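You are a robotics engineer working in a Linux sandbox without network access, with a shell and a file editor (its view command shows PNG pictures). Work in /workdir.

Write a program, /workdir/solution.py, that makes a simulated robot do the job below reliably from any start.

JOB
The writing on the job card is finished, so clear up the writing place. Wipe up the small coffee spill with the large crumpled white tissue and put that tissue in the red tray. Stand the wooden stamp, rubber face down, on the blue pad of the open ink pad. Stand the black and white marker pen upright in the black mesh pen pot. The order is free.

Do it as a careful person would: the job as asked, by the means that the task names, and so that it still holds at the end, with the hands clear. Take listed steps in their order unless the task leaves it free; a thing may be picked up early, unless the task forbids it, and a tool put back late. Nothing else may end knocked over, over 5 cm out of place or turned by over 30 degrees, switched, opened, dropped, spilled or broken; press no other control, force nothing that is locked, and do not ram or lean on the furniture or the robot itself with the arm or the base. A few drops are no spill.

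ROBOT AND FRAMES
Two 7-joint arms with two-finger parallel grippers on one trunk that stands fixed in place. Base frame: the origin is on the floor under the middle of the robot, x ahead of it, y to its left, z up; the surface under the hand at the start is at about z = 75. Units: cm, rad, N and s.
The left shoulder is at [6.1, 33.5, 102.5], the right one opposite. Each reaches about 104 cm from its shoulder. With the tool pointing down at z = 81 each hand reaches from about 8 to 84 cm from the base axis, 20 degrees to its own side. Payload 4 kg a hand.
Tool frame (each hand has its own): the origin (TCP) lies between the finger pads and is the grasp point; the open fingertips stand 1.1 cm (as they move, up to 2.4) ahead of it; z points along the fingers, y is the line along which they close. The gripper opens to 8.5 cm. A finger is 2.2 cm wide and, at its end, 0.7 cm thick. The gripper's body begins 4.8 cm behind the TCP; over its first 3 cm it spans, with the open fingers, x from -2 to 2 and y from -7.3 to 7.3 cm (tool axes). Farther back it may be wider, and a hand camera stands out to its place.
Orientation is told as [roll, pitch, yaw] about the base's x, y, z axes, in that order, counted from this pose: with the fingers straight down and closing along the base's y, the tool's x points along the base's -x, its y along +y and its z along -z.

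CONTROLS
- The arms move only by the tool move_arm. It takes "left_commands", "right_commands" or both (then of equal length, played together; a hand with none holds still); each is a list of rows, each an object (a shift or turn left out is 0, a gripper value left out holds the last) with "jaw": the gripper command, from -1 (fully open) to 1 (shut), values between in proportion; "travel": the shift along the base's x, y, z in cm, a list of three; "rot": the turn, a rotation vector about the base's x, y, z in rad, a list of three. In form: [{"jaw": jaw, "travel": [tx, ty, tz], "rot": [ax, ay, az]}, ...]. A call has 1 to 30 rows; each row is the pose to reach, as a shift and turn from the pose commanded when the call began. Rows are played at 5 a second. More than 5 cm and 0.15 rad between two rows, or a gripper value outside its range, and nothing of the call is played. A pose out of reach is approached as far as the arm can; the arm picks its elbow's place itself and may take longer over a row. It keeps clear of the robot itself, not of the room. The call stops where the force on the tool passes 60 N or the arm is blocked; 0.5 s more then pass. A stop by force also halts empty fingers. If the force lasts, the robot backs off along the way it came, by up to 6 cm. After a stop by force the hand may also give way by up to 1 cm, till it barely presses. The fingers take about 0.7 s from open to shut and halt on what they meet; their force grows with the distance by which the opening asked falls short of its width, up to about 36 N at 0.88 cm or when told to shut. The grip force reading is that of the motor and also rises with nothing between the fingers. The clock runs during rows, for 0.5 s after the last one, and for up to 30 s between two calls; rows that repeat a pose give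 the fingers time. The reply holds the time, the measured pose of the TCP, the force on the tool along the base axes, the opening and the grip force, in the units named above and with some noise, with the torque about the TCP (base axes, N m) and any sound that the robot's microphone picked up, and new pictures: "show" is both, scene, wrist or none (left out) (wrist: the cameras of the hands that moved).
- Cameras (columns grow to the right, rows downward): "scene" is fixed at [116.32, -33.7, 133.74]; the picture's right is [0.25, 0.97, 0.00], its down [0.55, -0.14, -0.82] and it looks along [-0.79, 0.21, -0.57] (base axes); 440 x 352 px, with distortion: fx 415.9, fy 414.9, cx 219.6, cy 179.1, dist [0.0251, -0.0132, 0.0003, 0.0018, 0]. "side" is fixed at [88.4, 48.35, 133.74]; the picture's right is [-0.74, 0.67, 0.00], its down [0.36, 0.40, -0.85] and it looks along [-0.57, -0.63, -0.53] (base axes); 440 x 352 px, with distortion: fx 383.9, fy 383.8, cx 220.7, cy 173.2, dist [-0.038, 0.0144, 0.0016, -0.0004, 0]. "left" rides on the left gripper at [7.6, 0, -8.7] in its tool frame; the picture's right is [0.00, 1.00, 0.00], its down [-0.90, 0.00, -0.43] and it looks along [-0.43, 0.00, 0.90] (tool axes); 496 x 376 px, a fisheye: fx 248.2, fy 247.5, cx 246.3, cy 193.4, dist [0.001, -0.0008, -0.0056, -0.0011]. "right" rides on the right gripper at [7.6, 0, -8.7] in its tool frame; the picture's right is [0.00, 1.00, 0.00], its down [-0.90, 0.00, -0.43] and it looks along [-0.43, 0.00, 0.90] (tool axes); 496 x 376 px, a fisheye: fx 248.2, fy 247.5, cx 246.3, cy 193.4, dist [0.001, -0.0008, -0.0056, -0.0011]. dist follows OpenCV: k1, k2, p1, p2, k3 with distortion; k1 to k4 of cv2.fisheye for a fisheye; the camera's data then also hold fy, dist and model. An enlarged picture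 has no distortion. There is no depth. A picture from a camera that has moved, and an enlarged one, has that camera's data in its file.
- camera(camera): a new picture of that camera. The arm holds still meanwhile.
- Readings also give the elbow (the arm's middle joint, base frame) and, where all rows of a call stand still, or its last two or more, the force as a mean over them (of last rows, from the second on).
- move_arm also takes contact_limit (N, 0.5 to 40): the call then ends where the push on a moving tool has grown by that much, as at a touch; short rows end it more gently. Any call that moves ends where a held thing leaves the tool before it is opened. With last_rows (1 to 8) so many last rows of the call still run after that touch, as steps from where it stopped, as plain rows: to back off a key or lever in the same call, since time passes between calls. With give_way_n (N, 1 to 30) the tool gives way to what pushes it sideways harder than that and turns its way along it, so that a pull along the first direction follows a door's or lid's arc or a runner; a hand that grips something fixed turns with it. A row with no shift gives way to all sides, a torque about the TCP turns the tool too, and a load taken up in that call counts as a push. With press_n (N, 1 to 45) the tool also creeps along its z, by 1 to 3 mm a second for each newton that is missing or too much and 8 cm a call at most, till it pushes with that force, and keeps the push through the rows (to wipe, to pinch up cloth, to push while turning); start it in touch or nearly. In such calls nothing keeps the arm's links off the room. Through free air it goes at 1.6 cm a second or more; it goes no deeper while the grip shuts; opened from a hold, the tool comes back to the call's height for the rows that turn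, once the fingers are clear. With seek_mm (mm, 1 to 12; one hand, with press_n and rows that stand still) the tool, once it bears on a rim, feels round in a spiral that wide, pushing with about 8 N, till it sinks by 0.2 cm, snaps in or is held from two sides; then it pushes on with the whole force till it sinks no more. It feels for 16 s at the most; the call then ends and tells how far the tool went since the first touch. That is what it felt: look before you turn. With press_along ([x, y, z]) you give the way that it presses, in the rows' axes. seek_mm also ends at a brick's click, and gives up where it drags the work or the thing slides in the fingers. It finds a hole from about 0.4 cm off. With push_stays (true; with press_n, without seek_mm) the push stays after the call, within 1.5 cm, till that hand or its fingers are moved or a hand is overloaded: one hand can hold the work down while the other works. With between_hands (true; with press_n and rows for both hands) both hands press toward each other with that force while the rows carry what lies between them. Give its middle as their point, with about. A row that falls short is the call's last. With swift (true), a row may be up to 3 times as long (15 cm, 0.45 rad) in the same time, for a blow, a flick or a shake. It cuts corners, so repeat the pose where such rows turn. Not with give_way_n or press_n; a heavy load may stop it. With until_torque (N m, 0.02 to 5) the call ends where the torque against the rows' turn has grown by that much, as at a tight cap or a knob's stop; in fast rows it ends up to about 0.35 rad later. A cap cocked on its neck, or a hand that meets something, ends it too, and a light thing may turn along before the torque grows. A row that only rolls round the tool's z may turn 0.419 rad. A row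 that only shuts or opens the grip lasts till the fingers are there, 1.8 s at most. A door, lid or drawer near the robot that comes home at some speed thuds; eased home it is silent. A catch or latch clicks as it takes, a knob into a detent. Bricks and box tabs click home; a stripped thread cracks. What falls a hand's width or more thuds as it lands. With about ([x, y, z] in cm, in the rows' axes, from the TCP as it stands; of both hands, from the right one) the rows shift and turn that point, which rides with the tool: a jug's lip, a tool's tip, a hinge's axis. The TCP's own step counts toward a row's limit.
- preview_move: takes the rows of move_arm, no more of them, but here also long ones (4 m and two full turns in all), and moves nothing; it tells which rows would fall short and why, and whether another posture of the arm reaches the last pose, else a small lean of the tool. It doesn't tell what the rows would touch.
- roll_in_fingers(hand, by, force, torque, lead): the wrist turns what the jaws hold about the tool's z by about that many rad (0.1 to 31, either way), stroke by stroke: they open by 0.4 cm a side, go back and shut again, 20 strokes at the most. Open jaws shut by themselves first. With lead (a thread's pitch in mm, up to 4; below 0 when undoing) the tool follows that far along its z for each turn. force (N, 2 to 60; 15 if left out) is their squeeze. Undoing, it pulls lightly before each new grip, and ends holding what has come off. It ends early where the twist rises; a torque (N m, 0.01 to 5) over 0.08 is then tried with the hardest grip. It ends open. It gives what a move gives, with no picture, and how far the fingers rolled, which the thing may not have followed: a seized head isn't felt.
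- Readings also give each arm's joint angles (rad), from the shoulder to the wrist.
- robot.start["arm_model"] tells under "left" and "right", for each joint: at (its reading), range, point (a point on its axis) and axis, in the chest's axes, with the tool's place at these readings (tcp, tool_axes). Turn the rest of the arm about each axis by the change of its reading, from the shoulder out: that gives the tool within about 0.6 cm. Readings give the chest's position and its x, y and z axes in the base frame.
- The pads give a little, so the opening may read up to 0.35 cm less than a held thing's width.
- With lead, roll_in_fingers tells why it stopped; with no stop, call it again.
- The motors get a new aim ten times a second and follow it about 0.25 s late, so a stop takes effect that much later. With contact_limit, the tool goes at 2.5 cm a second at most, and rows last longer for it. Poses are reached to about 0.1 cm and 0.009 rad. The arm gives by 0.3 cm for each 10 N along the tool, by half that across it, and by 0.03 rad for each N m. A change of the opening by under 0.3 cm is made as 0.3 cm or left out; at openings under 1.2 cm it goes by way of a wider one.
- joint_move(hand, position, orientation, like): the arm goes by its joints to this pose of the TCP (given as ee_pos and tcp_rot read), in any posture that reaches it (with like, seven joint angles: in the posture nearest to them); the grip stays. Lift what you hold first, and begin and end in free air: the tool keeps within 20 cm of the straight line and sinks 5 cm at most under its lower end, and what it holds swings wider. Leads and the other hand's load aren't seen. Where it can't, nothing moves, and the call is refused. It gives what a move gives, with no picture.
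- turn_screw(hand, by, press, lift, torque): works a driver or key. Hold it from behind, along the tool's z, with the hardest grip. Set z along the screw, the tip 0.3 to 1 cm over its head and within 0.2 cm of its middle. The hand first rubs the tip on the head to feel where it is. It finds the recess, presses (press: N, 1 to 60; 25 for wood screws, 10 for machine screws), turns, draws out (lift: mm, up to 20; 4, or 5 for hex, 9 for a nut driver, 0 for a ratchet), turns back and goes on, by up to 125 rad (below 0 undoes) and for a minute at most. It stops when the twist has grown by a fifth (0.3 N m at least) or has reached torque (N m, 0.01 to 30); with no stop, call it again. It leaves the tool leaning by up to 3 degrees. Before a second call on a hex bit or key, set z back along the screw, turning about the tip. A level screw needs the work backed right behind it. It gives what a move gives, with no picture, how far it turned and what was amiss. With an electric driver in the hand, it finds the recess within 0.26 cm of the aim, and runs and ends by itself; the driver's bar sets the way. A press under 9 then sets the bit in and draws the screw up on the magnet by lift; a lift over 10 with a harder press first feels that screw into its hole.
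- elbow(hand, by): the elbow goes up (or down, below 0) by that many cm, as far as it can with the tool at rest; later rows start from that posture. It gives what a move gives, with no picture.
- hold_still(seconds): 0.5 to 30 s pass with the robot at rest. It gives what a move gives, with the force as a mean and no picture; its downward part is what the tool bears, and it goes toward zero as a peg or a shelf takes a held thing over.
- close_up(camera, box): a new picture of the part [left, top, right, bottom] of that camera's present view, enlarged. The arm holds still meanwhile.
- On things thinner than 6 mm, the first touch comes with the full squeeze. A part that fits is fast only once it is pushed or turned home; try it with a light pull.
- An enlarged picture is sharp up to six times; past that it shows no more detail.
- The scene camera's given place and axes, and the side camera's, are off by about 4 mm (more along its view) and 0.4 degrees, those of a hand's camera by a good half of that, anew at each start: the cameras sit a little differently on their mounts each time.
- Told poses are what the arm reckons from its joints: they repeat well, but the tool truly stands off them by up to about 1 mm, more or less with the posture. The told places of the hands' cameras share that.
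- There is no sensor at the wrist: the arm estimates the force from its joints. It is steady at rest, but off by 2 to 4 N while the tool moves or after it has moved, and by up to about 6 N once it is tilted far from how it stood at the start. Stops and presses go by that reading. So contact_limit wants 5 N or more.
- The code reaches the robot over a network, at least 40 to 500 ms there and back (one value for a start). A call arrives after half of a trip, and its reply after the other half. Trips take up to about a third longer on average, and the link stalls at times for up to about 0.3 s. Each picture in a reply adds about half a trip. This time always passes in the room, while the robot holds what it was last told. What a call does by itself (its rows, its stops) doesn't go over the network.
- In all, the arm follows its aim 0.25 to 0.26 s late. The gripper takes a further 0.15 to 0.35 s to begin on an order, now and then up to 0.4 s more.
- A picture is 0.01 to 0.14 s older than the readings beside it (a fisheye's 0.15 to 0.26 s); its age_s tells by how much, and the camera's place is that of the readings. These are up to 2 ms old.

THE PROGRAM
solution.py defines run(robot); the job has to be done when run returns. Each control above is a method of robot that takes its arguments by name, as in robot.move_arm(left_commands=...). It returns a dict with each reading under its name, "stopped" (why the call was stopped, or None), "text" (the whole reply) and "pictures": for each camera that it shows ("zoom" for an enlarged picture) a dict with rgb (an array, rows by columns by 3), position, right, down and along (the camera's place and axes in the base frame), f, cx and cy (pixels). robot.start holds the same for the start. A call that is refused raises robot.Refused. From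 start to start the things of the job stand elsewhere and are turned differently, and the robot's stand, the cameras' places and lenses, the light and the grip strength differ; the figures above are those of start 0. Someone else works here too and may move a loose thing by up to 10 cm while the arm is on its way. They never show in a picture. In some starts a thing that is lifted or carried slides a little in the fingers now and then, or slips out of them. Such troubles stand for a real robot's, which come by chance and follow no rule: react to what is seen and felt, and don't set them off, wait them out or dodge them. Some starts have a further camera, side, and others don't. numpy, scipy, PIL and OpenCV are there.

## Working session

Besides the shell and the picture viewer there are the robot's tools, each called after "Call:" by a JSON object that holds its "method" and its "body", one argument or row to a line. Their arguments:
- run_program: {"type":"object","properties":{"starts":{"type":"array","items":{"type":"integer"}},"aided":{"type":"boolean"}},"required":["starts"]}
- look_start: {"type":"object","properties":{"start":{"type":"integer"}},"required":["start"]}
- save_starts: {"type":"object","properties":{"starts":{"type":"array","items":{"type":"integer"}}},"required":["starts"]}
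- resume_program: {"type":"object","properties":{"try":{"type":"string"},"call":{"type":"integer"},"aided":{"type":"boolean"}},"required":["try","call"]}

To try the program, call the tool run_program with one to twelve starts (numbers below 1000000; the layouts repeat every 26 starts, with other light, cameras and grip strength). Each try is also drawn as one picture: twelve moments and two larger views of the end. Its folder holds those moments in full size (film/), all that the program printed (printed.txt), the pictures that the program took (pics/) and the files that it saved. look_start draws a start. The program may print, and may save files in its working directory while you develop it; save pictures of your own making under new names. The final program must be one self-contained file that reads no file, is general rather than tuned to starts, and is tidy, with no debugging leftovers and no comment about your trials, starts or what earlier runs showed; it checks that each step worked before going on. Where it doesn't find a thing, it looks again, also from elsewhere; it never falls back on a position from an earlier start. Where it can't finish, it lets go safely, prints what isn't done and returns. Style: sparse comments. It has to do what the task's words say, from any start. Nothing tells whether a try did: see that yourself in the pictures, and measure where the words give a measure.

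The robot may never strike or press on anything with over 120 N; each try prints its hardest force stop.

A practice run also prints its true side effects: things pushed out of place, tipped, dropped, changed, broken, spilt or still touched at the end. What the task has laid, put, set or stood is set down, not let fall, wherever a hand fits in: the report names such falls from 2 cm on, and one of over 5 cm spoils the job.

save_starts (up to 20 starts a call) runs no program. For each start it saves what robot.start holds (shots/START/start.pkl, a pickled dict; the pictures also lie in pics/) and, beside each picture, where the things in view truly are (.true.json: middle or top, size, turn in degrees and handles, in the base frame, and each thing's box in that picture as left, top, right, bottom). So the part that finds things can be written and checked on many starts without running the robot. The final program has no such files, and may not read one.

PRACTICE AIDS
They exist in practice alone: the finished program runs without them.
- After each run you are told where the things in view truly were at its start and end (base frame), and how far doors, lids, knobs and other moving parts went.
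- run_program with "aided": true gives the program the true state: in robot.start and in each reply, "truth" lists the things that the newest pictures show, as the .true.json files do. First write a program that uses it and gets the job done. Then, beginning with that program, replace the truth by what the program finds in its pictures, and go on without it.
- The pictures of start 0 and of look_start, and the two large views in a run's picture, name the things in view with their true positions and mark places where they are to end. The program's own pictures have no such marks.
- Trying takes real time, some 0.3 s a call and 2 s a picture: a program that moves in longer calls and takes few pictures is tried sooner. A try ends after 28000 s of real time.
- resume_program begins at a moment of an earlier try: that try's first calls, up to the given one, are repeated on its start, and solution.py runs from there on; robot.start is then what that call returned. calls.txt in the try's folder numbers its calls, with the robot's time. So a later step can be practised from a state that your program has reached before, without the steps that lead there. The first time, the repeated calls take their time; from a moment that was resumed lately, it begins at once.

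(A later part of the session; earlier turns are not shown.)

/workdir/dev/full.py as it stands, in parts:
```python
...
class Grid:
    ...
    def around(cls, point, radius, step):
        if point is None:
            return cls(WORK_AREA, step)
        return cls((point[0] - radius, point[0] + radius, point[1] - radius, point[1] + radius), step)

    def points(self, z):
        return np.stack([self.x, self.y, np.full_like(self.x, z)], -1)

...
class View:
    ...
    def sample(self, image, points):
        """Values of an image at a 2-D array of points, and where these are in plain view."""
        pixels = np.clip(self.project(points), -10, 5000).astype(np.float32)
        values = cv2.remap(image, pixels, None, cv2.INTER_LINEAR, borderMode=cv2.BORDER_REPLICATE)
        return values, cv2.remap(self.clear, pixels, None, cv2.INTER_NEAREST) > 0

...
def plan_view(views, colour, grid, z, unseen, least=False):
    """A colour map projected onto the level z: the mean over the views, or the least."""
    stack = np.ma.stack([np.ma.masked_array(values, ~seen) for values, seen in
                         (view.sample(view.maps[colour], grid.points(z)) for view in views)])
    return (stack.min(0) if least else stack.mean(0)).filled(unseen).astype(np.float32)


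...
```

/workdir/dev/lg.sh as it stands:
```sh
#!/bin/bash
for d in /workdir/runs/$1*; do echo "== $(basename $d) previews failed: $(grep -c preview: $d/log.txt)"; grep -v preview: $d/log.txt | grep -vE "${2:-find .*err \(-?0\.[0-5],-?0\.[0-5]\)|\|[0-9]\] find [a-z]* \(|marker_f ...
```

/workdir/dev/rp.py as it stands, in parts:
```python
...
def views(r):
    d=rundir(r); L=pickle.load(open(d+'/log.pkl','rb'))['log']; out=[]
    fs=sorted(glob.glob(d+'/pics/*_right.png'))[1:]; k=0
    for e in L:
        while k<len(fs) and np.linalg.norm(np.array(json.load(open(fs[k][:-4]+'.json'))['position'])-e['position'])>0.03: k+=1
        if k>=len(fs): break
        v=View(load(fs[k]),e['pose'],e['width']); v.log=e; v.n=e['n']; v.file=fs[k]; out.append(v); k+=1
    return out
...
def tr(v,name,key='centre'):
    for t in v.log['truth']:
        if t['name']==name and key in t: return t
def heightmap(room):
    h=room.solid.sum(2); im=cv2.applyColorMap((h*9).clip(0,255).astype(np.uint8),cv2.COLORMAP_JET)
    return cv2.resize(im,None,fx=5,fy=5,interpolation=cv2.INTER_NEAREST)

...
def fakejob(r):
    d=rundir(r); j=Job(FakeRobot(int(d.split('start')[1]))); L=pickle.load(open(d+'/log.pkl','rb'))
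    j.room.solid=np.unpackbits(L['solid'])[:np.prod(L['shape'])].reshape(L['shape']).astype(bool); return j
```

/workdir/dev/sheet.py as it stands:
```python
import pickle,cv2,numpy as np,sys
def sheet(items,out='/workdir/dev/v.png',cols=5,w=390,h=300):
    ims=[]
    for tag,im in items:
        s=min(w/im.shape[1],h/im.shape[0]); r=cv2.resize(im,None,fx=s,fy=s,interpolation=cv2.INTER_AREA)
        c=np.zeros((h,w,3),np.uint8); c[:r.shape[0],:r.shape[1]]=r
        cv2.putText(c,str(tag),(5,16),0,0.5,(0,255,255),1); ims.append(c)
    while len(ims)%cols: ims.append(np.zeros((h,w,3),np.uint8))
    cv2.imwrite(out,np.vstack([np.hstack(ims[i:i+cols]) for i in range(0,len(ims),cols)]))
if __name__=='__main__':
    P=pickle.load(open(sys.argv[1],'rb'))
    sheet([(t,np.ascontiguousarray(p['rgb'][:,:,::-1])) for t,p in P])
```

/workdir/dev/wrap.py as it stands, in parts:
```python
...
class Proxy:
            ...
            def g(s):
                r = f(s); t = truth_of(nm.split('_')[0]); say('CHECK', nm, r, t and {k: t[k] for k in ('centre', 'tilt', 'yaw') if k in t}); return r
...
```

Call:
{"method": "run_program", "body": {
  "starts": [96,81,83,79,89,82],
  "aided": true
}}

```text
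start 96: the program ran to its end; ended at 184 s after 79 calls; force stops 0; side effects: none; picture: runs/040_start96/film.png
truly, at the start (base frame, cm): large crumpled tissue middle [55.1, -1.9, 76.3], its own corners [[60.7, -2.3, 77.1], [57.2, -3.1, 75.4], [50.2, -0.5, 75.0], [49.9, -0.5, 77.1]], 29% lying open; reject tray top [57.1, -28.3, 75.4], turned 69.0 degrees; rubber stamp middle [35.0, 0.5, 78.9], turned -85.0 degrees; ink pad top [38.2, -23.0, 76.4], turned 43.0 degrees; marker pen middle [45.0, 6.0, 75.9], turned 90.0 degrees; pen pot top [39.9, -42.1, 75.4], turned 90.0 degrees; pen pot middle [39.9, -42.1, 79.9], turned 90.0 degrees; job card middle [45.0, 6.0, 75.0], turned -94.0 degrees; red reject tray middle [57.1, -28.3, 76.4], turned 69.0 degrees; flask cup middle [74.0, 20.0, 98.2], turned 90.0 degrees; packing carton right flap middle [62.3, -61.4, 86.3], turned to 5.0 degrees (shut -90.0, open 60.0); white tub lid middle [75.0, -40.0, 82.9], turned 90.0 degrees; ink pad middle [35.7, -20.3, 75.8], turned 43.0 degrees; mug middle [69.0, 6.0, 79.7], turned -130.0 degrees; white parts tub middle [75.0, -40.0, 79.0], turned 90.0 degrees; vacuum flask middle [74.0, 20.0, 87.6], turned 90.0 degrees
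truly, at the end (base frame, cm): large crumpled tissue middle [55.1, -1.9, 76.3], its own corners [[60.7, -2.3, 77.1], [57.2, -3.1, 75.4], [50.2, -0.5, 75.0], [49.9, -0.5, 77.1]], 29% lying open; reject tray top [57.1, -28.3, 75.4], turned 69.0 degrees; rubber stamp middle [38.1, -22.8, 80.3], turned -140.0 degrees; ink pad top [38.1, -22.9, 76.4], turned 43.0 degrees; marker pen middle [39.7, -43.0, 82.1], turned 50.0 degrees; pen pot top [39.9, -42.1, 75.4], turned 90.0 degrees; pen pot middle [39.9, -42.1, 79.9], turned 90.0 degrees; packing carton right flap middle [62.3, -61.4, 86.3], turned to 5.0 degrees (shut -90.0, open 60.0); ink pad middle [35.7, -20.3, 75.8], turned 43.0 degrees; red reject tray middle [57.1, -28.3, 76.4], turned 69.0 degrees; packing carton back flap middle [52.5, -75.6, 86.8], turned to 4.0 degrees (shut -90.0, open 60.0); white tub lid middle [75.0, -40.0, 82.9], turned 90.0 degrees; clear clip base middle [59.0, 50.1, 75.6], turned 78.0 degrees; white parts tub middle [75.0, -40.0, 79.0], turned 90.0 degrees; clip thumb lever middle [57.7, 63.6, 75.8], turned to -0.0 degrees (shut 0.0, open 8.0); clear clip base middle [60.9, 48.4, 75.7], turned -86.0 degrees
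truly, parts that move: packing carton right flap turns from -90 (shut) to 60 (open) degrees: 5 at the start, 5 to 5 on the way, 5 at the end; packing carton back flap turns from -90 (shut) to 60 (open) degrees: 4 at the start, 4 to 4 on the way, 4 at the end; clip thumb lever turns from 0 (shut) to 8 (open) degrees: -0 at the start, -0 to -0 on the way, -0 at the end; clip thumb lever turns from 0 (shut) to 8 (open) degrees: -0 at the start, -0 to -0 on the way, -0 at the end; clip thumb lever turns from 0 (shut) to 8 (open) degrees: -0 at the start, -0 to -0 on the way, -0 at the end; packing carton front flap turns from -90 (shut) to 60 (open) degrees: 6 at the start, 6 to 6 on the way, 6 at the end
Setback: the held thing left the tool
Setback: the marker is not in the fingers
Not done: the spill is not wiped up

start 81: the program ran to its end; ended at 363 s after 158 calls; force stops 0; side effects: marker was dropped, not set down; picture: runs/040_start81/film.png
truly, at the start (base frame, cm): large crumpled tissue middle [60.1, 3.1, 76.3], its own corners [[65.7, 2.7, 77.1], [62.2, 1.9, 75.4], [55.2, 4.5, 75.0], [54.9, 4.5, 77.1]], 29% lying open; reject tray top [59.7, -41.5, 75.4], turned 77.0 degrees; rubber stamp middle [38.2, -8.0, 78.9], turned -43.0 degrees; ink pad top [36.2, -25.0, 76.4], turned -88.0 degrees; marker pen middle [50.0, 11.0, 75.9], turned 90.0 degrees; pen pot top [43.2, -44.5, 75.4], turned -154.0 degrees; pen pot middle [43.2, -44.5, 79.9], turned -154.0 degrees; job card middle [50.0, 11.0, 75.0], turned -94.0 degrees; packing carton right flap middle [67.3, -56.4, 86.3], turned to 5.0 degrees (shut -90.0, open 60.0); red reject tray middle [59.7, -41.5, 76.4], turned 77.0 degrees; packing carton back flap middle [57.5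, -70.6, 86.8], turned to 4.0 degrees (shut -90.0, open 60.0); ink pad middle [39.8, -24.9, 75.8], turned -88.0 degrees; white tub lid middle [80.0, -35.0, 82.9], turned 90.0 degrees; white parts tub middle [80.0, -35.0, 79.0], turned 90.0 degrees; mug middle [74.0, 11.0, 79.7], turned -130.0 degrees; packing carton middle [68.0, -70.0, 78.1], turned 93.0 degrees
truly, at the end (base frame, cm): large crumpled tissue middle [60.1, 3.1, 76.3], its own corners [[65.7, 2.7, 77.1], [62.2, 1.9, 75.4], [55.2, 4.5, 75.0], [54.9, 4.5, 77.1]], 29% lying open; reject tray top [59.7, -41.5, 75.4], turned 77.0 degrees; rubber stamp middle [36.1, -24.8, 80.3], turned -91.0 degrees; ink pad top [36.2, -25.0, 76.4], turned -88.0 degrees; marker pen middle [44.0, -28.3, 76.6], turned 99.0 degrees; pen pot top [43.2, -44.5, 75.4], turned -154.0 degrees; ink pad middle [39.8, -24.9, 75.8], turned -88.0 degrees; pen pot middle [43.2, -44.5, 79.9], turned -154.0 degrees; red reject tray middle [59.7, -41.5, 76.4], turned 77.0 degrees; job card middle [50.0, 11.0, 75.0], turned -94.0 degrees; clear clip base middle [64.0, 55.1, 75.6], turned 78.0 degrees; clear clip base middle [64.2, 45.9, 75.6], turned -3.0 degrees
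truly, parts that move: packing carton right flap turns from -90 (shut) to 60 (open) degrees: 5 at the start, 5 to 5 on the way, 5 at the end; packing carton back flap turns from -90 (shut) to 60 (open) degrees: 4 at the start, 4 to 4 on the way, 4 at the end; packing carton front flap turns from -90 (shut) to 60 (open) degrees: 6 at the start, 6 to 6 on the way, 6 at the end; packing carton left flap turns from -90 (shut) to 60 (open) degrees: 7 at the start, 7 to 7 on the way, 7 at the end
Setback: the held thing left the tool
Setback: stopped in row 8 (right hand): the force on the tool changed by as muc
Setback: no pose for the next step is in reach
Setback: stopped in row 8 (right hand): the force on the tool changed by as muc
Setback: no pose for the next step is in reach
Setback: the marker could not be pinned down
Setback: the marker could not be pinned down
Not done: the marker is not in the pen pot; the spill is not wiped up

start 83: the program ran to its end; ended at 191 s after 71 calls; force stops 0; side effects: none; picture: runs/040_start83/film.png
truly, at the start (base frame, cm): large crumpled tissue middle [50.1, 8.1, 76.3], its own corners [[55.7, 7.7, 77.1], [52.2, 6.9, 75.4], [45.2, 9.5, 75.0], [44.9, 9.6, 77.1]], 29% lying open; reject tray top [52.6, -24.1, 75.4], turned -81.0 degrees; rubber stamp middle [25.1, 15.2, 78.9], turned 27.0 degrees; ink pad top [37.6, -12.7, 76.4], turned 75.0 degrees; marker pen middle [40.0, 16.0, 75.9], turned 90.0 degrees; pen pot top [54.0, -39.5, 75.4], turned -9.0 degrees; flask cup middle [69.0, 30.0, 98.2], turned 90.0 degrees; mug middle [64.0, 16.0, 79.7], turned -130.0 degrees; vacuum flask middle [69.0, 30.0, 87.6], turned 90.0 degrees; job card middle [40.0, 16.0, 75.0], turned -94.0 degrees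; pen pot middle [54.0, -39.5, 79.9], turned -9.0 degrees; red reject tray middle [52.6, -24.1, 76.4], turned -81.0 degrees; packing carton right flap middle [57.3, -51.4, 86.3], turned to 5.0 degrees (shut -90.0, open 60.0); white tub lid middle [70.0, -30.0, 82.9], turned 90.0 degrees; ink pad middle [34.1, -11.8, 75.8], turned 75.0 degrees; clear clip base middle [54.6, 48.1, 75.7], turned 179.0 degrees
truly, at the end (base frame, cm): large crumpled tissue middle [50.1, 8.1, 76.3], its own corners [[55.7, 7.7, 77.1], [52.2, 6.9, 75.4], [45.2, 9.5, 75.0], [44.9, 9.6, 77.1]], 29% lying open; reject tray top [52.6, -24.1, 75.4], turned -81.0 degrees; rubber stamp middle [37.7, -12.5, 80.3], turned 75.0 degrees; ink pad top [37.6, -12.7, 76.4], turned 75.0 degrees; marker pen middle [54.0, -40.3, 82.1], turned -127.0 degrees; pen pot top [54.0, -39.5, 75.4], turned -9.0 degrees; packing carton right flap middle [57.3, -51.4, 86.3], turned to 5.0 degrees (shut -90.0, open 60.0); pen pot middle [54.0, -39.5, 79.9], turned -9.0 degrees; white tub lid middle [70.0, -30.0, 82.9], turned 90.0 degrees; red reject tray middle [52.6, -24.1, 76.4], turned -81.0 degrees; white parts tub middle [70.0, -30.0, 79.0], turned 90.0 degrees; packing carton back flap middle [47.5, -65.5, 86.8], turned to 4.0 degrees (shut -90.0, open 60.0); packing carton front flap middle [68.7, -64.4, 86.7], turned to 6.0 degrees (shut -90.0, open 60.0); packing carton middle [58.0, -65.0, 78.1], turned 93.0 degrees; clear clip base middle [54.2, 51.0, 75.6], turned -3.0 degrees; clear clip base middle [54.0, 60.1, 75.6], turned 78.0 degrees
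truly, parts that move: packing carton right flap turns from -90 (shut) to 60 (open) degrees: 5 at the start, 5 to 5 on the way, 5 at the end; packing carton back flap turns from -90 (shut) to 60 (open) degrees: 4 at the start, 4 to 4 on the way, 4 at the end; packing carton front flap turns from -90 (shut) to 60 (open) degrees: 6 at the start, 6 to 6 on the way, 6 at the end
Setback: the held thing left the tool
Not done: the spill is not wiped up

start 79: the program ran to its end; ended at 164 s after 68 calls; force stops 0; side effects: none; picture: runs/040_start79/film.png
truly, at the start (base frame, cm): large crumpled tissue middle [55.1, 3.1, 76.3], its own corners [[60.7, 2.7, 77.1], [57.2, 1.9, 75.4], [50.2, 4.5, 75.0], [49.9, 4.5, 77.1]], 29% lying open; reject tray top [62.7, -47.6, 75.4], turned -6.0 degrees; rubber stamp middle [31.5, -12.2, 78.9], turned 178.0 degrees; ink pad top [43.9, -21.8, 76.4], turned 0.0 degrees; marker pen middle [45.0, 11.0, 75.9], turned 90.0 degrees; pen pot top [38.8, -37.9, 75.4], turned 33.0 degrees; job card middle [45.0, 11.0, 75.0], turned -94.0 degrees; pen pot middle [38.8, -37.9, 79.9], turned 33.0 degrees; packing carton right flap middle [62.3, -56.4, 86.3], turned to 5.0 degrees (shut -90.0, open 60.0); red reject tray middle [62.7, -47.6, 76.4], turned -6.0 degrees; white tub lid middle [75.0, -35.0, 82.9], turned 90.0 degrees; mug middle [69.0, 11.0, 79.7], turned -130.0 degrees; ink pad middle [43.9, -18.2, 75.8], turned 0.0 degrees; white parts tub middle [75.0, -35.0, 79.0], turned 90.0 degrees; flask cup middle [74.0, 25.0, 98.2], turned 90.0 degrees; packing carton back flap middle [52.5, -70.6, 86.8], turned to 4.0 degrees (shut -90.0, open 60.0)
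truly, at the end (base frame, cm): large crumpled tissue middle [55.1, 3.1, 76.3], its own corners [[60.7, 2.7, 77.1], [57.2, 1.9, 75.4], [50.2, 4.5, 75.0], [49.9, 4.5, 77.1]], 29% lying open; reject tray top [62.7, -47.6, 75.4], turned -6.0 degrees; rubber stamp middle [44.1, -21.5, 80.3], turned -178.0 degrees; ink pad top [43.9, -21.8, 76.4], turned 0.0 degrees; marker pen middle [38.3, -38.6, 82.1], turned 105.0 degrees; pen pot top [38.8, -37.9, 75.4], turned 33.0 degrees; pen pot middle [38.8, -37.9, 79.9], turned 33.0 degrees; ink pad middle [43.9, -18.2, 75.8], turned 0.0 degrees; packing carton right flap middle [62.3, -56.4, 86.3], turned to 5.0 degrees (shut -90.0, open 60.0); red reject tray middle [62.7, -47.6, 76.4], turned -6.0 degrees; packing carton back flap middle [52.5, -70.6, 86.8], turned to 4.0 degrees (shut -90.0, open 60.0); white tub lid middle [75.0, -35.0, 82.9], turned 90.0 degrees; clear clip base middle [59.0, 55.1, 75.6], turned 78.0 degrees; clear clip base middle [59.2, 45.9, 75.6], turned -3.0 degrees; clear clip base middle [60.9, 53.4, 75.7], turned -86.0 degrees; clear clip base middle [61.1, 50.1, 75.7], turned -21.0 degrees
truly, parts that move: packing carton right flap turns from -90 (shut) to 60 (open) degrees: 5 at the start, 5 to 5 on the way, 5 at the end; packing carton back flap turns from -90 (shut) to 60 (open) degrees: 4 at the start, 4 to 4 on the way, 4 at the end; packing carton front flap turns from -90 (shut) to 60 (open) degrees: 6 at the start, 6 to 6 on the way, 6 at the end
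Setback: the held thing left the tool
Not done: the spill is not wiped up

start 89: the program ran to its end; ended at 525 s after 173 calls; force stops 0; side effects: marker was dropped, not set down; picture: runs/040_start89/film.png
truly, at the start (base frame, cm): large crumpled tissue middle [55.1, 3.1, 76.3], its own corners [[60.7, 2.7, 77.1], [57.2, 1.9, 75.4], [50.2, 4.5, 75.0], [49.9, 4.5, 77.1]], 29% lying open; reject tray top [54.4, -48.1, 75.4], turned 106.0 degrees; rubber stamp middle [31.9, -15.1, 78.9], turned 94.0 degrees; ink pad top [48.4, -17.8, 76.4], turned 86.0 degrees; marker pen middle [45.0, 11.0, 75.9], turned 90.0 degrees; pen pot top [38.0, -39.1, 75.4], turned 130.0 degrees; pen pot middle [38.0, -39.1, 79.9], turned 130.0 degrees; packing carton right flap middle [62.3, -56.4, 86.3], turned to 5.0 degrees (shut -90.0, open 60.0); flask cup middle [74.0, 25.0, 98.2], turned 90.0 degrees; red reject tray middle [54.4, -48.1, 76.4], turned 106.0 degrees; white tub lid middle [75.0, -35.0, 82.9], turned 90.0 degrees; mug middle [69.0, 11.0, 79.7], turned -130.0 degrees; ink pad middle [44.8, -17.6, 75.8], turned 86.0 degrees; job card middle [45.0, 11.0, 75.0], turned -94.0 degrees; vacuum flask middle [74.0, 25.0, 87.6], turned 90.0 degrees; white parts tub middle [75.0, -35.0, 79.0], turned 90.0 degrees
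truly, at the end (base frame, cm): large crumpled tissue middle [55.1, 3.1, 76.3], its own corners [[60.7, 2.7, 77.1], [57.2, 1.9, 75.4], [50.2, 4.5, 75.0], [49.9, 4.5, 77.1]], 29% lying open; reject tray top [54.4, -48.1, 75.4], turned 106.0 degrees; rubber stamp middle [48.4, -17.7, 80.3], turned 85.0 degrees; ink pad top [48.4, -17.8, 76.4], turned 86.0 degrees; marker pen middle [42.5, -15.9, 76.6], turned 90.0 degrees; pen pot top [38.0, -39.1, 75.4], turned 130.0 degrees; white tub lid middle [75.0, -35.0, 82.9], turned 90.0 degrees; white parts tub middle [75.0, -35.0, 79.0], turned 90.0 degrees; packing carton right flap middle [62.3, -56.4, 86.3], turned to 5.0 degrees (shut -90.0, open 60.0); red reject tray middle [54.4, -48.1, 76.4], turned 106.0 degrees; packing carton front flap middle [73.7, -69.4, 86.7], turned to 6.0 degrees (shut -90.0, open 60.0); packing carton middle [63.0, -70.0, 78.1], turned 93.0 degrees; packing carton back flap middle [52.5, -70.6, 86.8], turned to 4.0 degrees (shut -90.0, open 60.0); pen pot middle [38.0, -39.1, 79.9], turned 130.0 degrees; ink pad middle [44.8, -17.6, 75.8], turned 86.0 degrees; wiping cloth middle [86.8, -4.8, 75.1], its own corners [[99.3, -14.6, 75.1], [96.8, 7.0, 75.1], [75.0, 4.6, 75.1], [77.4, -17.0, 75.1]], 100% lying open
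truly, parts that move: packing carton right flap turns from -90 (shut) to 60 (open) degrees: 5 at the start, 5 to 5 on the way, 5 at the end; packing carton back flap turns from -90 (shut) to 60 (open) degrees: 4 at the start, 4 to 4 on the way, 4 at the end; packing carton front flap turns from -90 (shut) to 60 (open) degrees: 6 at the start, 6 to 6 on the way, 6 at the end
Setback: the held thing left the tool
Setback: the marker could not be pinned down
Setback: the marker could not be pinned down
Setback: the marker could not be pinned down
CRASH

start 82: the program ran to its end; ended at 83 s after 37 calls; force stops 0; side effects: none; picture: runs/040_start82/film.png
truly, at the start (base frame, cm): large crumpled tissue middle [55.1, 8.1, 76.3], its own corners [[60.7, 7.7, 77.1], [57.2, 6.9, 75.4], [50.2, 9.5, 75.0], [49.9, 9.6, 77.1]], 29% lying open; reject tray top [58.4, -28.5, 75.4], turned 94.0 degrees; rubber stamp middle [30.0, 4.3, 78.9], turned -87.0 degrees; ink pad top [44.8, -14.3, 76.4], turned 88.0 degrees; marker pen middle [45.0, 16.0, 75.9], turned 90.0 degrees; pen pot top [45.7, -27.2, 75.4], turned 103.0 degrees; job card middle [45.0, 16.0, 75.0], turned -94.0 degrees; mug middle [69.0, 16.0, 79.7], turned -130.0 degrees; flask cup middle [74.0, 30.0, 98.2], turned 90.0 degrees; pen pot middle [45.7, -27.2, 79.9], turned 103.0 degrees; vacuum flask middle [74.0, 30.0, 87.6], turned 90.0 degrees; red reject tray middle [58.4, -28.5, 76.4], turned 94.0 degrees; ink pad middle [41.2, -14.2, 75.8], turned 88.0 degrees; white tub lid middle [75.0, -30.0, 82.9], turned 90.0 degrees; packing carton right flap middle [62.3, -51.3, 86.3], turned to 5.0 degrees (shut -90.0, open 60.0); white parts tub middle [75.0, -30.0, 79.0], turned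 90.0 degrees
truly, at the end (base frame, cm): large crumpled tissue middle [55.1, 8.1, 76.3], its own corners [[60.7, 7.7, 77.1], [57.2, 6.9, 75.4], [50.2, 9.5, 75.0], [49.9, 9.6, 77.1]], 29% lying open; reject tray top [58.5, -28.5, 75.4], turned 94.0 degrees; rubber stamp middle [44.3, -14.5, 80.3], turned -93.0 degrees; ink pad top [44.8, -14.3, 76.4], turned 88.0 degrees; marker pen middle [45.8, -33.9, 75.8], turned 20.0 degrees; pen pot top [45.7, -27.2, 75.4], turned 103.0 degrees; pen pot middle [45.7, -27.2, 79.9], turned 103.0 degrees; red reject tray middle [58.5, -28.5, 76.4], turned 94.0 degrees; ink pad middle [41.2, -14.2, 75.8], turned 88.0 degrees; packing carton right flap middle [62.3, -51.3, 86.3], turned to 5.0 degrees (shut -90.0, open 60.0); white tub lid middle [75.0, -30.0, 82.9], turned 90.0 degrees; white parts tub middle [75.0, -30.0, 79.0], turned 90.0 degrees; packing carton back flap middle [52.5, -65.5, 86.8], turned to 4.0 degrees (shut -90.0, open 60.0); clear clip base middle [59.2, 51.0, 75.6], turned -3.0 degrees; clear clip base middle [59.0, 60.1, 75.6], turned 78.0 degrees; clear clip base middle [59.6, 48.1, 75.7], turned 179.0 degrees
truly, parts that move: packing carton right flap turns from -90 (shut) to 60 (open) degrees: 5 at the start, 5 to 5 on the way, 5 at the end; packing carton back flap turns from -90 (shut) to 60 (open) degrees: 4 at the start, 4 to 4 on the way, 4 at the end
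Setback: the held thing left the tool
Not done: the spill is not wiped up
```

```bash
cd /workdir/dev && ./lg.sh 040_start82 'zzzz' 60; ./lg.sh 040_start81 'zzzz' 90 | tail -n +22
```

```text
== 040_start82 previews failed: 0
[15|6] find pad (44.9,-14.0,76.4) y88 s0.90   err (0.1,0.3) 0d
[15|6] find pot (45.8,-26.8,75.4) y0 s0.38   
[15|6] find tray (58.5,-28.2,75.4) y94 s0.84   
[15|6] find card (45.0,16.0,75.0) y86 s0.83   
[15|6] find stamp (30.0,4.5,81.4) y94 s0.85   err (0.0,0.2) 1d
[15|6] find marker (44.9,16.2,75.9) y90 s0.77   err (-0.1,0.2) 0d
[15|6] find tissue (55.7,8.1,76.4) y171 s0.83  (9.2,2.4) err (0.6,-0.0)
[15|6] find spill (62.9,-4.6,75.0) y0 s0.99   
[15|6] CHECK marker_first False {'centre': [45.0, 16.0, 75.9], 'tilt': 0, 'yaw': 90.0}
[15|7] plan 0.1 (30,5,82)(-30,0) (45,-14,83)(-35,0)
[20|8] find stamp (30.1,4.6,81.4) y94 s0.84   err (0.1,0.3) 1d
[24|9] find stamp (30.1,4.6,81.4) y94 s0.84   err (0.1,0.3) 1d
[31|12] grip 0 -> 3.12 at (30.11,4.64,81.57)
[32|14] plan 0.0 (45,-14,83)(-35,0)
[37|15] held stamp w 3.04 foot (50.3,-17.8,80.1) tilt 4 T [49.8, -17.8, 84.6] tilt 9 foot [80.2, 89.0]
[37|15] find pad (45.1,-14.0,76.4) y88 s0.93   err (0.3,0.3) 0d
[45|19] grip 7.0 -> 6.96 at (45.22,-13.91,83.01)
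[48|21] find pad (45.1,-14.0,76.4) y88 s0.94   err (0.3,0.3) 0d
[48|21] find stamp (44.4,-14.3,82.8) y86 s0.85   err (0.1,0.2) -1d
[48|21] CHECK stamp_is_on_pad True {'centre': [44.3, -14.5, 80.3], 'tilt': 0, 'yaw': -93.0}
[48|22] plan 2.2 (45,13,78)(-90,45) (46,-26,85)(-120,-45)
[52|23] find marker (45.1,16.2,75.9) y90 s0.80   err (0.1,0.2) 0d
[56|24] find marker (45.1,16.2,75.9) y90 s0.81   err (0.1,0.2) 0d
[62|27] grip 0 -> 1.68 at (45.10,13.19,77.67)
[63|29] plan 1.1 (46,-26,85)(-120,-45)
[63|30] INJECT drop marker [48.05, -22.84, 98.63] 0.0 [([45.8, -33.9, 75.8], 54, 20.0)]
[63|30] PRINT Setback: the held thing left the tool
[77|32] find pot (46.0,-27.2,75.4) y0 s0.53   err (0.3,-0.0)
[77|32] CHECK marker_is_in_pot True {'centre': [45.8, -33.9, 75.8], 'tilt': 54, 'yaw': 20.0}
[79|33] find pad (45.0,-14.4,76.4) y87 s0.91   err (0.2,-0.1) -1d
[79|33] find stamp (44.5,-14.6,82.8) y85 s0.85   err (0.2,-0.1) -2d
[79|33] CHECK stamp_is_on_pad True {'centre': [44.3, -14.5, 80.3], 'tilt': 0, 'yaw': -93.0}
[81|34] find pot (46.0,-27.2,75.4) y0 s0.52   err (0.3,-0.0)
[81|34] CHECK marker_is_in_pot True {'centre': [45.8, -33.9, 75.8], 'tilt': 54, 'yaw': 20.0}
[82|35] PRINT Not done: the spill is not wiped up
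[58|22] plan 13.8 (50,8,78)(-90,35) (43,-43,85)(-90,-55)
[62|23] find marker (50.0,10.7,75.9) y90 s0.77   err (0.0,-0.3) 0d
[66|24] find marker (50.1,10.7,75.9) y90 s0.76   err (0.1,-0.3) 0d
[72|27] grip 0 -> 1.68 at (50.13,7.54,77.73)
[73|29] plan 1.8 (43,-43,85)(-90,-55)
[73|30] INJECT drop marker [45.7, -21.81, 98.72] 0.0 [([44.0, -28.3, 76.6], 19, 99.0)]
[73|30] PRINT Setback: the held thing left the tool
[85|32] find pot (43.4,-44.7,75.4) y0 s0.55   err (0.2,-0.2)
[87|33] find pot (43.2,-44.5,75.4) y0 s0.53   err (0.0,-0.0)
[87|33] CHECK marker_is_in_pot False {'centre': [44.0, -28.3, 76.6], 'tilt': 19, 'yaw': 99.0}
[90|34] find marker None 
[96|36] find marker (80.0,-40.6,75.9) y132 s0.62   err (36.0,-12.3) 32d
[96|36] ROOMIER marker (49.8,11.5,75.9) 90
[96|37] plan 122.2 (78,-38,78)(-48,-20) (50,14,89)(-90,0)
[101|38] find marker (77.7,-38.5,75.9) y110 s0.57   err (33.7,-10.2) 11d
[101|38] ROOMIER marker (49.8,11.5,75.9) 90
[101|40] plan 115.8 (76,-35,78)(-70,-20) (50,14,89)(-90,0)
[103|41] find marker (76.5,-38.4,75.9) y92 s0.62   err (32.5,-10.1) -8d
[103|41] ROOMIER marker (49.8,11.5,75.9) 90
[103|43] plan 125.4 (77,-41,78)(-88,0) (50,8,89)(-90,0)
[106|44] find marker None 
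[110|45] find marker None 
[118|47] find marker None 
[121|48] find marker (80.2,-40.7,75.9) y132 s0.62   err (36.2,-12.4) 32d
[121|48] ROOMIER marker (49.8,11.5,75.9) 90
[121|49] plan 112.0 (78,-38,78)(-48,-20) (50,14,89)(-90,0)
[126|50] find marker (77.6,-38.4,75.9) y110 s0.54   err (33.6,-10.1) 11d
[126|50] ROOMIER marker (49.8,11.5,75.9) 90
[126|51] plan 107.6 (76,-35,78)(-70,-20) (50,14,89)(-90,0)
[129|52] find marker (76.6,-38.7,75.9) y93 s0.63   err (32.6,-10.4) -6d
[132|53] PRINT Setback: stopped in row 8 (right hand): the force on the tool changed by as much as was asked; the commanded pose n
[134|55] ROOMIER marker (49.8,11.5,75.9) 90
[134|57] plan 131.9 (77,-42,78)(-87,0) (50,8,89)(-90,0)
[137|58] find marker None 
[140|59] find marker None 
[148|61] find marker None 
[152|62] find marker (80.4,-40.6,75.9) y132 s0.62   err (36.4,-12.3) 32d
[152|62] ROOMIER marker (49.8,11.5,75.9) 90
[152|63] plan 114.9 (78,-38,78)(-48,-20) (50,14,89)(-90,0)
[157|64] find marker (78.0,-38.9,75.9) y112 s0.58   err (34.0,-10.6) 12d
[157|64] ROOMIER marker (49.8,11.5,75.9) 90
[157|66] plan 119.9 (77,-36,78)(-69,-20) (50,14,89)(-90,0)
[160|67] find marker (77.0,-38.5,75.9) y93 s0.61   err (33.0,-10.2) -6d
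[160|67] ROOMIER marker (49.8,11.5,75.9) 90
[160|67] PRINT Setback: no pose for the next step is in reach
[172|72] find marker None 
[175|73] find marker (80.3,-40.3,75.9) y132 s0.62   err (36.3,-12.0) 32d
[175|73] ROOMIER marker (49.8,11.5,75.9) 90
[175|74] plan 116.2 (78,-38,78)(-48,-20) (50,14,89)(-90,0)
[180|75] find marker (78.1,-38.9,75.9) y112 s0.58   err (34.1,-10.6) 12d
[180|75] ROOMIER marker (49.8,11.5,75.9) 90
[180|77] plan 122.8 (77,-36,78)(-69,-20) (50,14,89)(-90,0)
[183|78] find marker (77.1,-38.9,75.9) y94 s0.61   err (33.1,-10.6) -4d
[186|79] PRINT Setback: stopped in row 8 (right hand): the force on the tool changed by as much as was asked; the commanded pose n
[189|81] ROOMIER marker (49.8,11.5,75.9) 90
[189|81] PRINT Setback: no pose for the next step is in reach
[200|86] find marker None 
[203|87] find marker (80.4,-40.5,75.9) y132 s0.62   err (36.4,-12.2) 32d
[203|87] ROOMIER marker (49.8,11.5,75.9) 90
[203|88] plan 113.1 (78,-38,78)(-48,-20) (50,14,89)(-90,0)
[208|89] find marker (78.1,-38.7,75.9) y110 s0.58   err (34.1,-10.4) 11d
[208|89] ROOMIER marker (49.8,11.5,75.9) 90
[208|91] plan 136.2 (79,-41,78)(-70,-20) (50,9,89)(-90,-20)
[211|92] find marker None 
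[220|95] find marker None 
[223|96] find marker (80.3,-40.2,75.9) y132 s0.61   err (36.3,-11.9) 32d
[223|96] ROOMIER marker (49.8,11.5,75.9) 90
[223|97] plan 120.3 (82,-42,78)(-48,-20) (50,9,89)(-90,-20)
[229|98] find marker None 
[238|101] find marker None 
```

```bash
cd /workdir/dev && ./lg.sh 040_start89 'zzzz' 75 | tail -n +22; cat z1.py
```

```text
[64|22] plan 1.3 (45,8,78)(-90,45) (38,-38,85)(-90,-45)
[68|23] find marker (44.7,10.9,75.9) y90 s0.78   err (-0.3,-0.1) 0d
[72|24] find marker (44.7,10.9,75.9) y90 s0.80   err (-0.3,-0.1) 0d
[78|27] grip 0 -> 1.68 at (44.72,8.00,77.68)
[80|29] plan 0.9 (38,-38,85)(-90,-45)
[80|30] INJECT drop marker [42.29, -8.0, 98.65] 0.0 [([42.5, -15.9, 76.6], 3, 90.0)]
[80|30] PRINT Setback: the held thing left the tool
[92|32] find pot (37.9,-39.4,75.4) y0 s0.61   err (-0.1,-0.3)
[94|33] find pot (37.9,-39.4,75.4) y0 s0.54   err (-0.1,-0.3)
[94|33] CHECK marker_is_in_pot False {'centre': [42.5, -15.9, 76.6], 'tilt': 3, 'yaw': 90.0}
[98|34] find marker None 
[105|36] find marker (74.3,-40.5,75.9) y127 s0.59   err (31.8,-24.6) 37d
[105|36] ROOMIER marker (45.0,10.8,75.9) 90
[105|37] plan 69.5 (74,-40,78)(-53,0) (45,11,89)(-90,0)
[110|38] find marker None 
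[119|41] find marker None 
[123|42] find marker (74.1,-40.3,75.9) y124 s0.63   err (31.6,-24.4) 34d
[123|42] ROOMIER marker (45.0,10.8,75.9) 90
[123|43] plan 72.1 (74,-40,78)(-56,0) (45,11,89)(-90,0)
[129|44] find marker None 
[132|45] find marker None 
[139|47] find marker None 
[142|48] find marker (74.3,-40.4,75.9) y126 s0.62   err (31.8,-24.5) 36d
[142|48] ROOMIER marker (45.0,10.8,75.9) 90
[142|49] plan 71.1 (74,-40,78)(-54,0) (45,11,89)(-90,0)
[148|50] find marker None 
[151|51] find marker None 
[158|53] find marker None 
[162|54] find marker (74.3,-40.5,75.9) y126 s0.63   err (31.8,-24.6) 36d
[162|54] ROOMIER marker (45.0,10.8,75.9) 90
[162|55] plan 69.2 (74,-41,78)(-54,0) (45,11,89)(-90,0)
[168|56] find marker None 
[170|57] find marker None 
[178|59] find marker None 
[181|60] find marker (74.3,-40.4,75.9) y126 s0.63   err (31.8,-24.5) 36d
[181|60] ROOMIER marker (45.0,10.8,75.9) 90
[181|61] plan 71.1 (74,-40,78)(-54,0) (45,11,89)(-90,0)
[187|62] find marker None 
[190|63] find marker None 
[197|65] find marker None 
[201|66] find marker (74.0,-40.1,75.9) y124 s0.62   err (31.5,-24.2) 34d
[201|66] ROOMIER marker (45.0,10.8,75.9) 90
[201|67] plan 73.5 (74,-40,78)(-56,0) (45,11,89)(-90,0)
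[206|68] find marker None 
[210|69] find marker None 
[216|71] find marker None 
[220|72] find marker (74.3,-40.4,75.9) y126 s0.63   err (31.8,-24.5) 36d
[220|72] ROOMIER marker (45.0,10.8,75.9) 90
[220|73] plan 71.1 (74,-40,78)(-54,0) (45,11,89)(-90,0)
[226|74] find marker None 
[226|74] PRINT Setback: the marker could not be pinned down
[231|77] find marker None 
[238|79] find marker None 
[242|80] find marker (74.3,-40.5,75.9) y126 s0.63   err (31.8,-24.6) 36d
[242|80] ROOMIER marker (45.0,10.8,75.9) 90
from rp import *
import sys
ims=[]
for a in sys.argv[1:]:
    r,ns=a.split(':'); ns=[int(n) for n in ns.split(',')]
    for v in views(r):
        if v.n in ns: ims.append((f"{r} {v.n}",bgr(v))); print(r,v.n,v.pose.round(2),round(v.log['width'],1))
sheet(ims,cols=3,w=496,h=376)
```

```bash
cd /workdir/dev && cat rp.py | head -60; python3 z1.py 40_82:32,34 40_81:32,34,35,36 40_89:34,35,36
```

```text
import glob,json,pickle,sys
exec(open('/workdir/dev/p1.py').read()+open('/workdir/dev/p2.py').read()+open('/workdir/dev/p3.py').read())
from sheet import sheet
def load(f):
    c=json.load(open(f[:-4]+'.json')); c={k:(np.array(v) if isinstance(v,list) else v) for k,v in c.items()}
    c['rgb']=cv2.imread(f)[:,:,::-1].copy(); return c
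def rundir(r): return r if str(r).startswith('/') else glob.glob(f'/workdir/runs/{int(r):03d}_*')[0] if isinstance(r,int) else '/workdir/runs/%03d_start%s'%(int(r.split('_')[0]),r.split('_')[1])
def views(r):
    d=rundir(r); L=pickle.load(open(d+'/log.pkl','rb'))['log']; out=[]
    fs=sorted(glob.glob(d+'/pics/*_right.png'))[1:]; k=0
    for e in L:
        while k<len(fs) and np.linalg.norm(np.array(json.load(open(fs[k][:-4]+'.json'))['position'])-e['position'])>0.03: k+=1
        if k>=len(fs): break
        v=View(load(fs[k]),e['pose'],e['width']); v.log=e; v.n=e['n']; v.file=fs[k]; out.append(v); k+=1
    return out
def startviews(r):
    d=rundir(r); out=[]
    for n in ('left','right','scene','side'):
        f=d+f'/pics/000_{n}.png'
        if not glob.glob(f): continue
        c=load(f)
        out.append(View(c,np.r_[c['position']+[7.58,0,-8.73],0,0],8.5) if n in('left','right') else View(c))
    return out
def bgr(v): return np.ascontiguousarray(v.camera['rgb'][:,:,::-1])
def tr(v,name,key='centre'):
    for t in v.log['truth']:
        if t['name']==name and key in t: return t
def heightmap(room):
    h=room.solid.sum(2); im=cv2.applyColorMap((h*9).clip(0,255).astype(np.uint8),cv2.COLORMAP_JET)
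    return cv2.resize(im,None,fx=5,fy=5,interpolation=cv2.INTER_NEAREST)

def allruns(first=9): return [d for d in sorted(glob.glob('/workdir/runs/*')) if int(d.split('/')[-1][:3])>=first and glob.glob(d+'/log.pkl')]
def picview(f,width):
    c=load(f); R=np.array([c['right'],c['down'],c['along']]).T@np.linalg.inv(np.array([[0,1,0],[-.9,0,-.43],[-.43,0,.9]]).T)
    _,pitch,yaw=Rotation.from_matrix(R@DOWN).as_euler('xyz')
    return View(c,np.r_[c['position']-R@[7.58,0,-8.73],yaw,pitch],width)
class FakeRobot:
    def __init__(s,n): s.start=pickle.load(open(f'/workdir/shots/{n%26}/start.pkl','rb'))
def fakejob(r):
    d=rundir(r); j=Job(FakeRobot(int(d.split('start')[1]))); L=pickle.load(open(d+'/log.pkl','rb'))
    j.room.solid=np.unpackbits(L['solid'])[:np.prod(L['shape'])].reshape(L['shape']).astype(bool); return j
40_82 32 [ 45.81 -26.8  101.    -2.09   0.  ] 0.0
40_82 34 [ 45.98 -27.33 101.    -2.09   0.  ] 0.0
40_81 32 [ 43.05 -44.26 100.96  -1.57   0.  ] 0.0
40_81 34 [ 45.66 -23.86 102.02  -1.56   0.  ] 0.0
40_81 35 [ 41.94 -40.05 114.03  -0.3   -0.  ] 0.0
40_81 36 [ 56.01 -14.04 111.98   0.     0.  ] 0.0
40_89 34 [ 42.26  -9.95 101.97  -1.57  -0.  ] 0.0
40_89 35 [ 4.1950e+01 -4.0000e+01  1.1397e+02 -3.0000e-01 -1.0000e-02] 0.0
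40_89 36 [ 55.98 -13.95 111.92   0.    -0.  ] 0.0
```

View /workdir/dev/v.png

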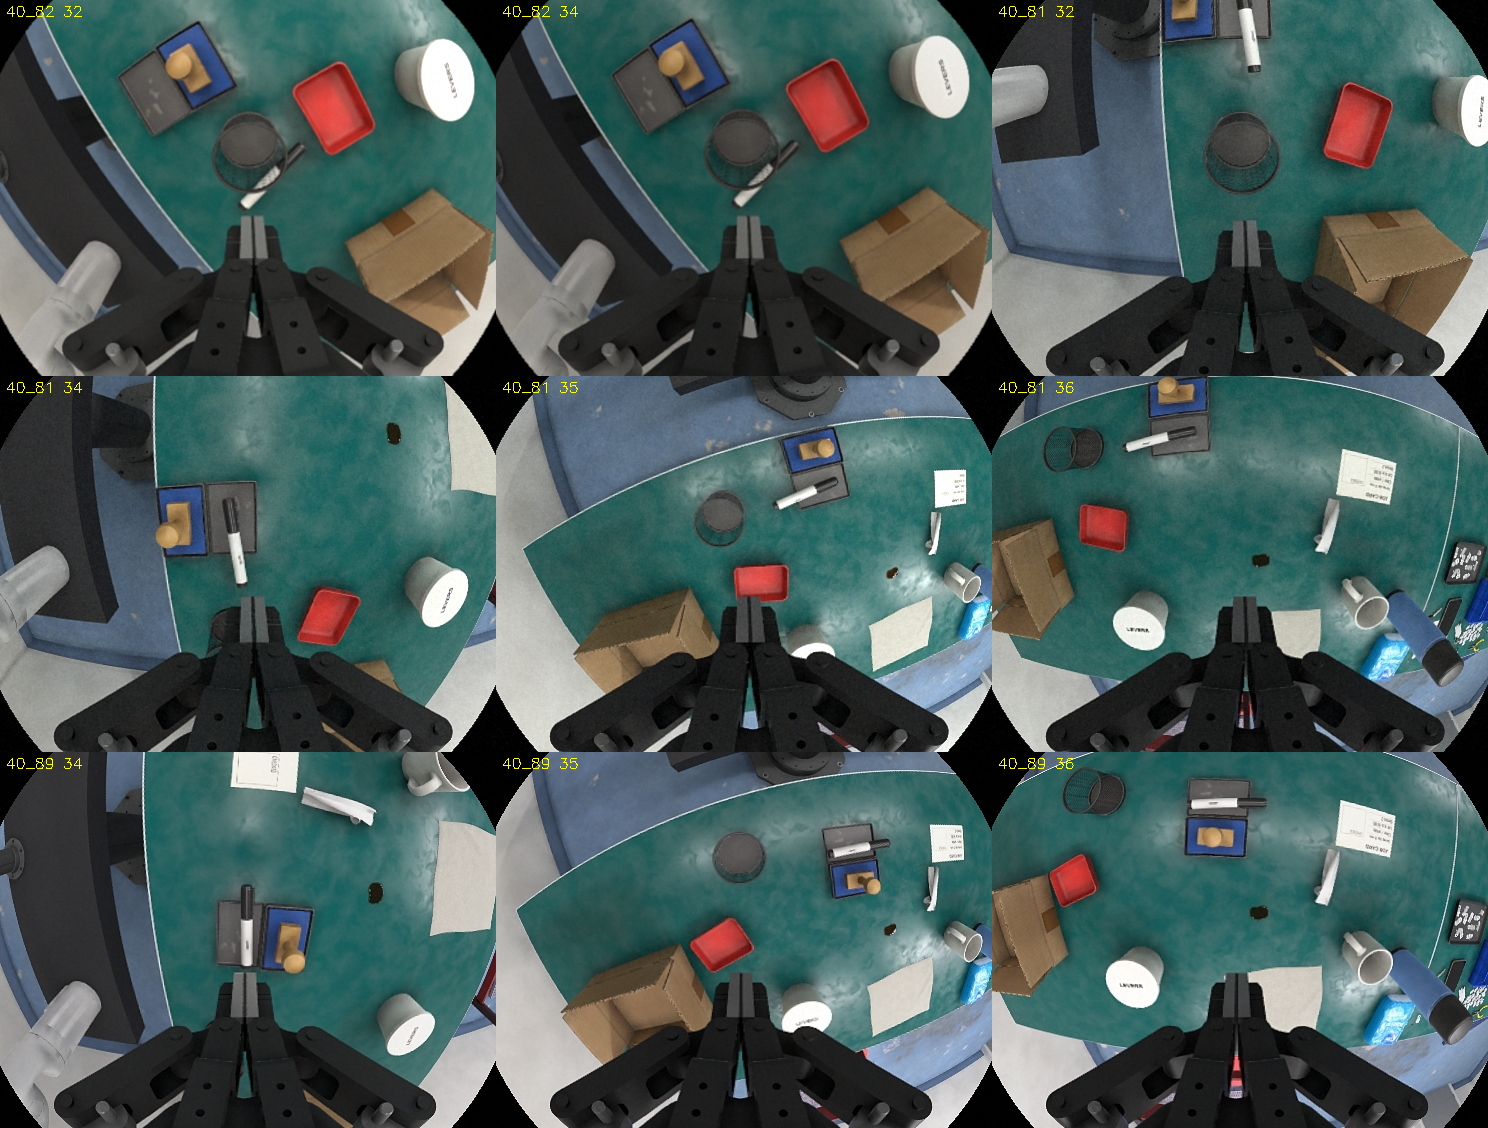

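```bash
cd /workdir/dev && cat > t40.py <<'E'
from rp import *
ims=[]
for r,n in (('40_81',34),('40_89',34),('40_82',32)):
    v=[v for v in views(r) if v.n==n][0]
    t=tr(v,'marker pen'); g=Grid.around(t['centre'],10,0.05)
    rgb=v.sample(v.rgb,g.points(t['centre'][2]))[0]
    ims.append((r,(rgb[...,::-1]*100).clip(0,255).astype(np.uint8)))
    for c in ('dark','pale'): ims.append((c,cv2.cvtColor((plan_view([v],c,g,t['centre'][2],0.45)*255).astype(np.uint8),cv2.COLOR_GRAY2BGR)))
    j=fakejob(r); ims.append(('room',heightmap(j.room)))
sheet(ims,cols=4,w=400,h=330)
E
python3 t40.py
```

```text
(no output)
```

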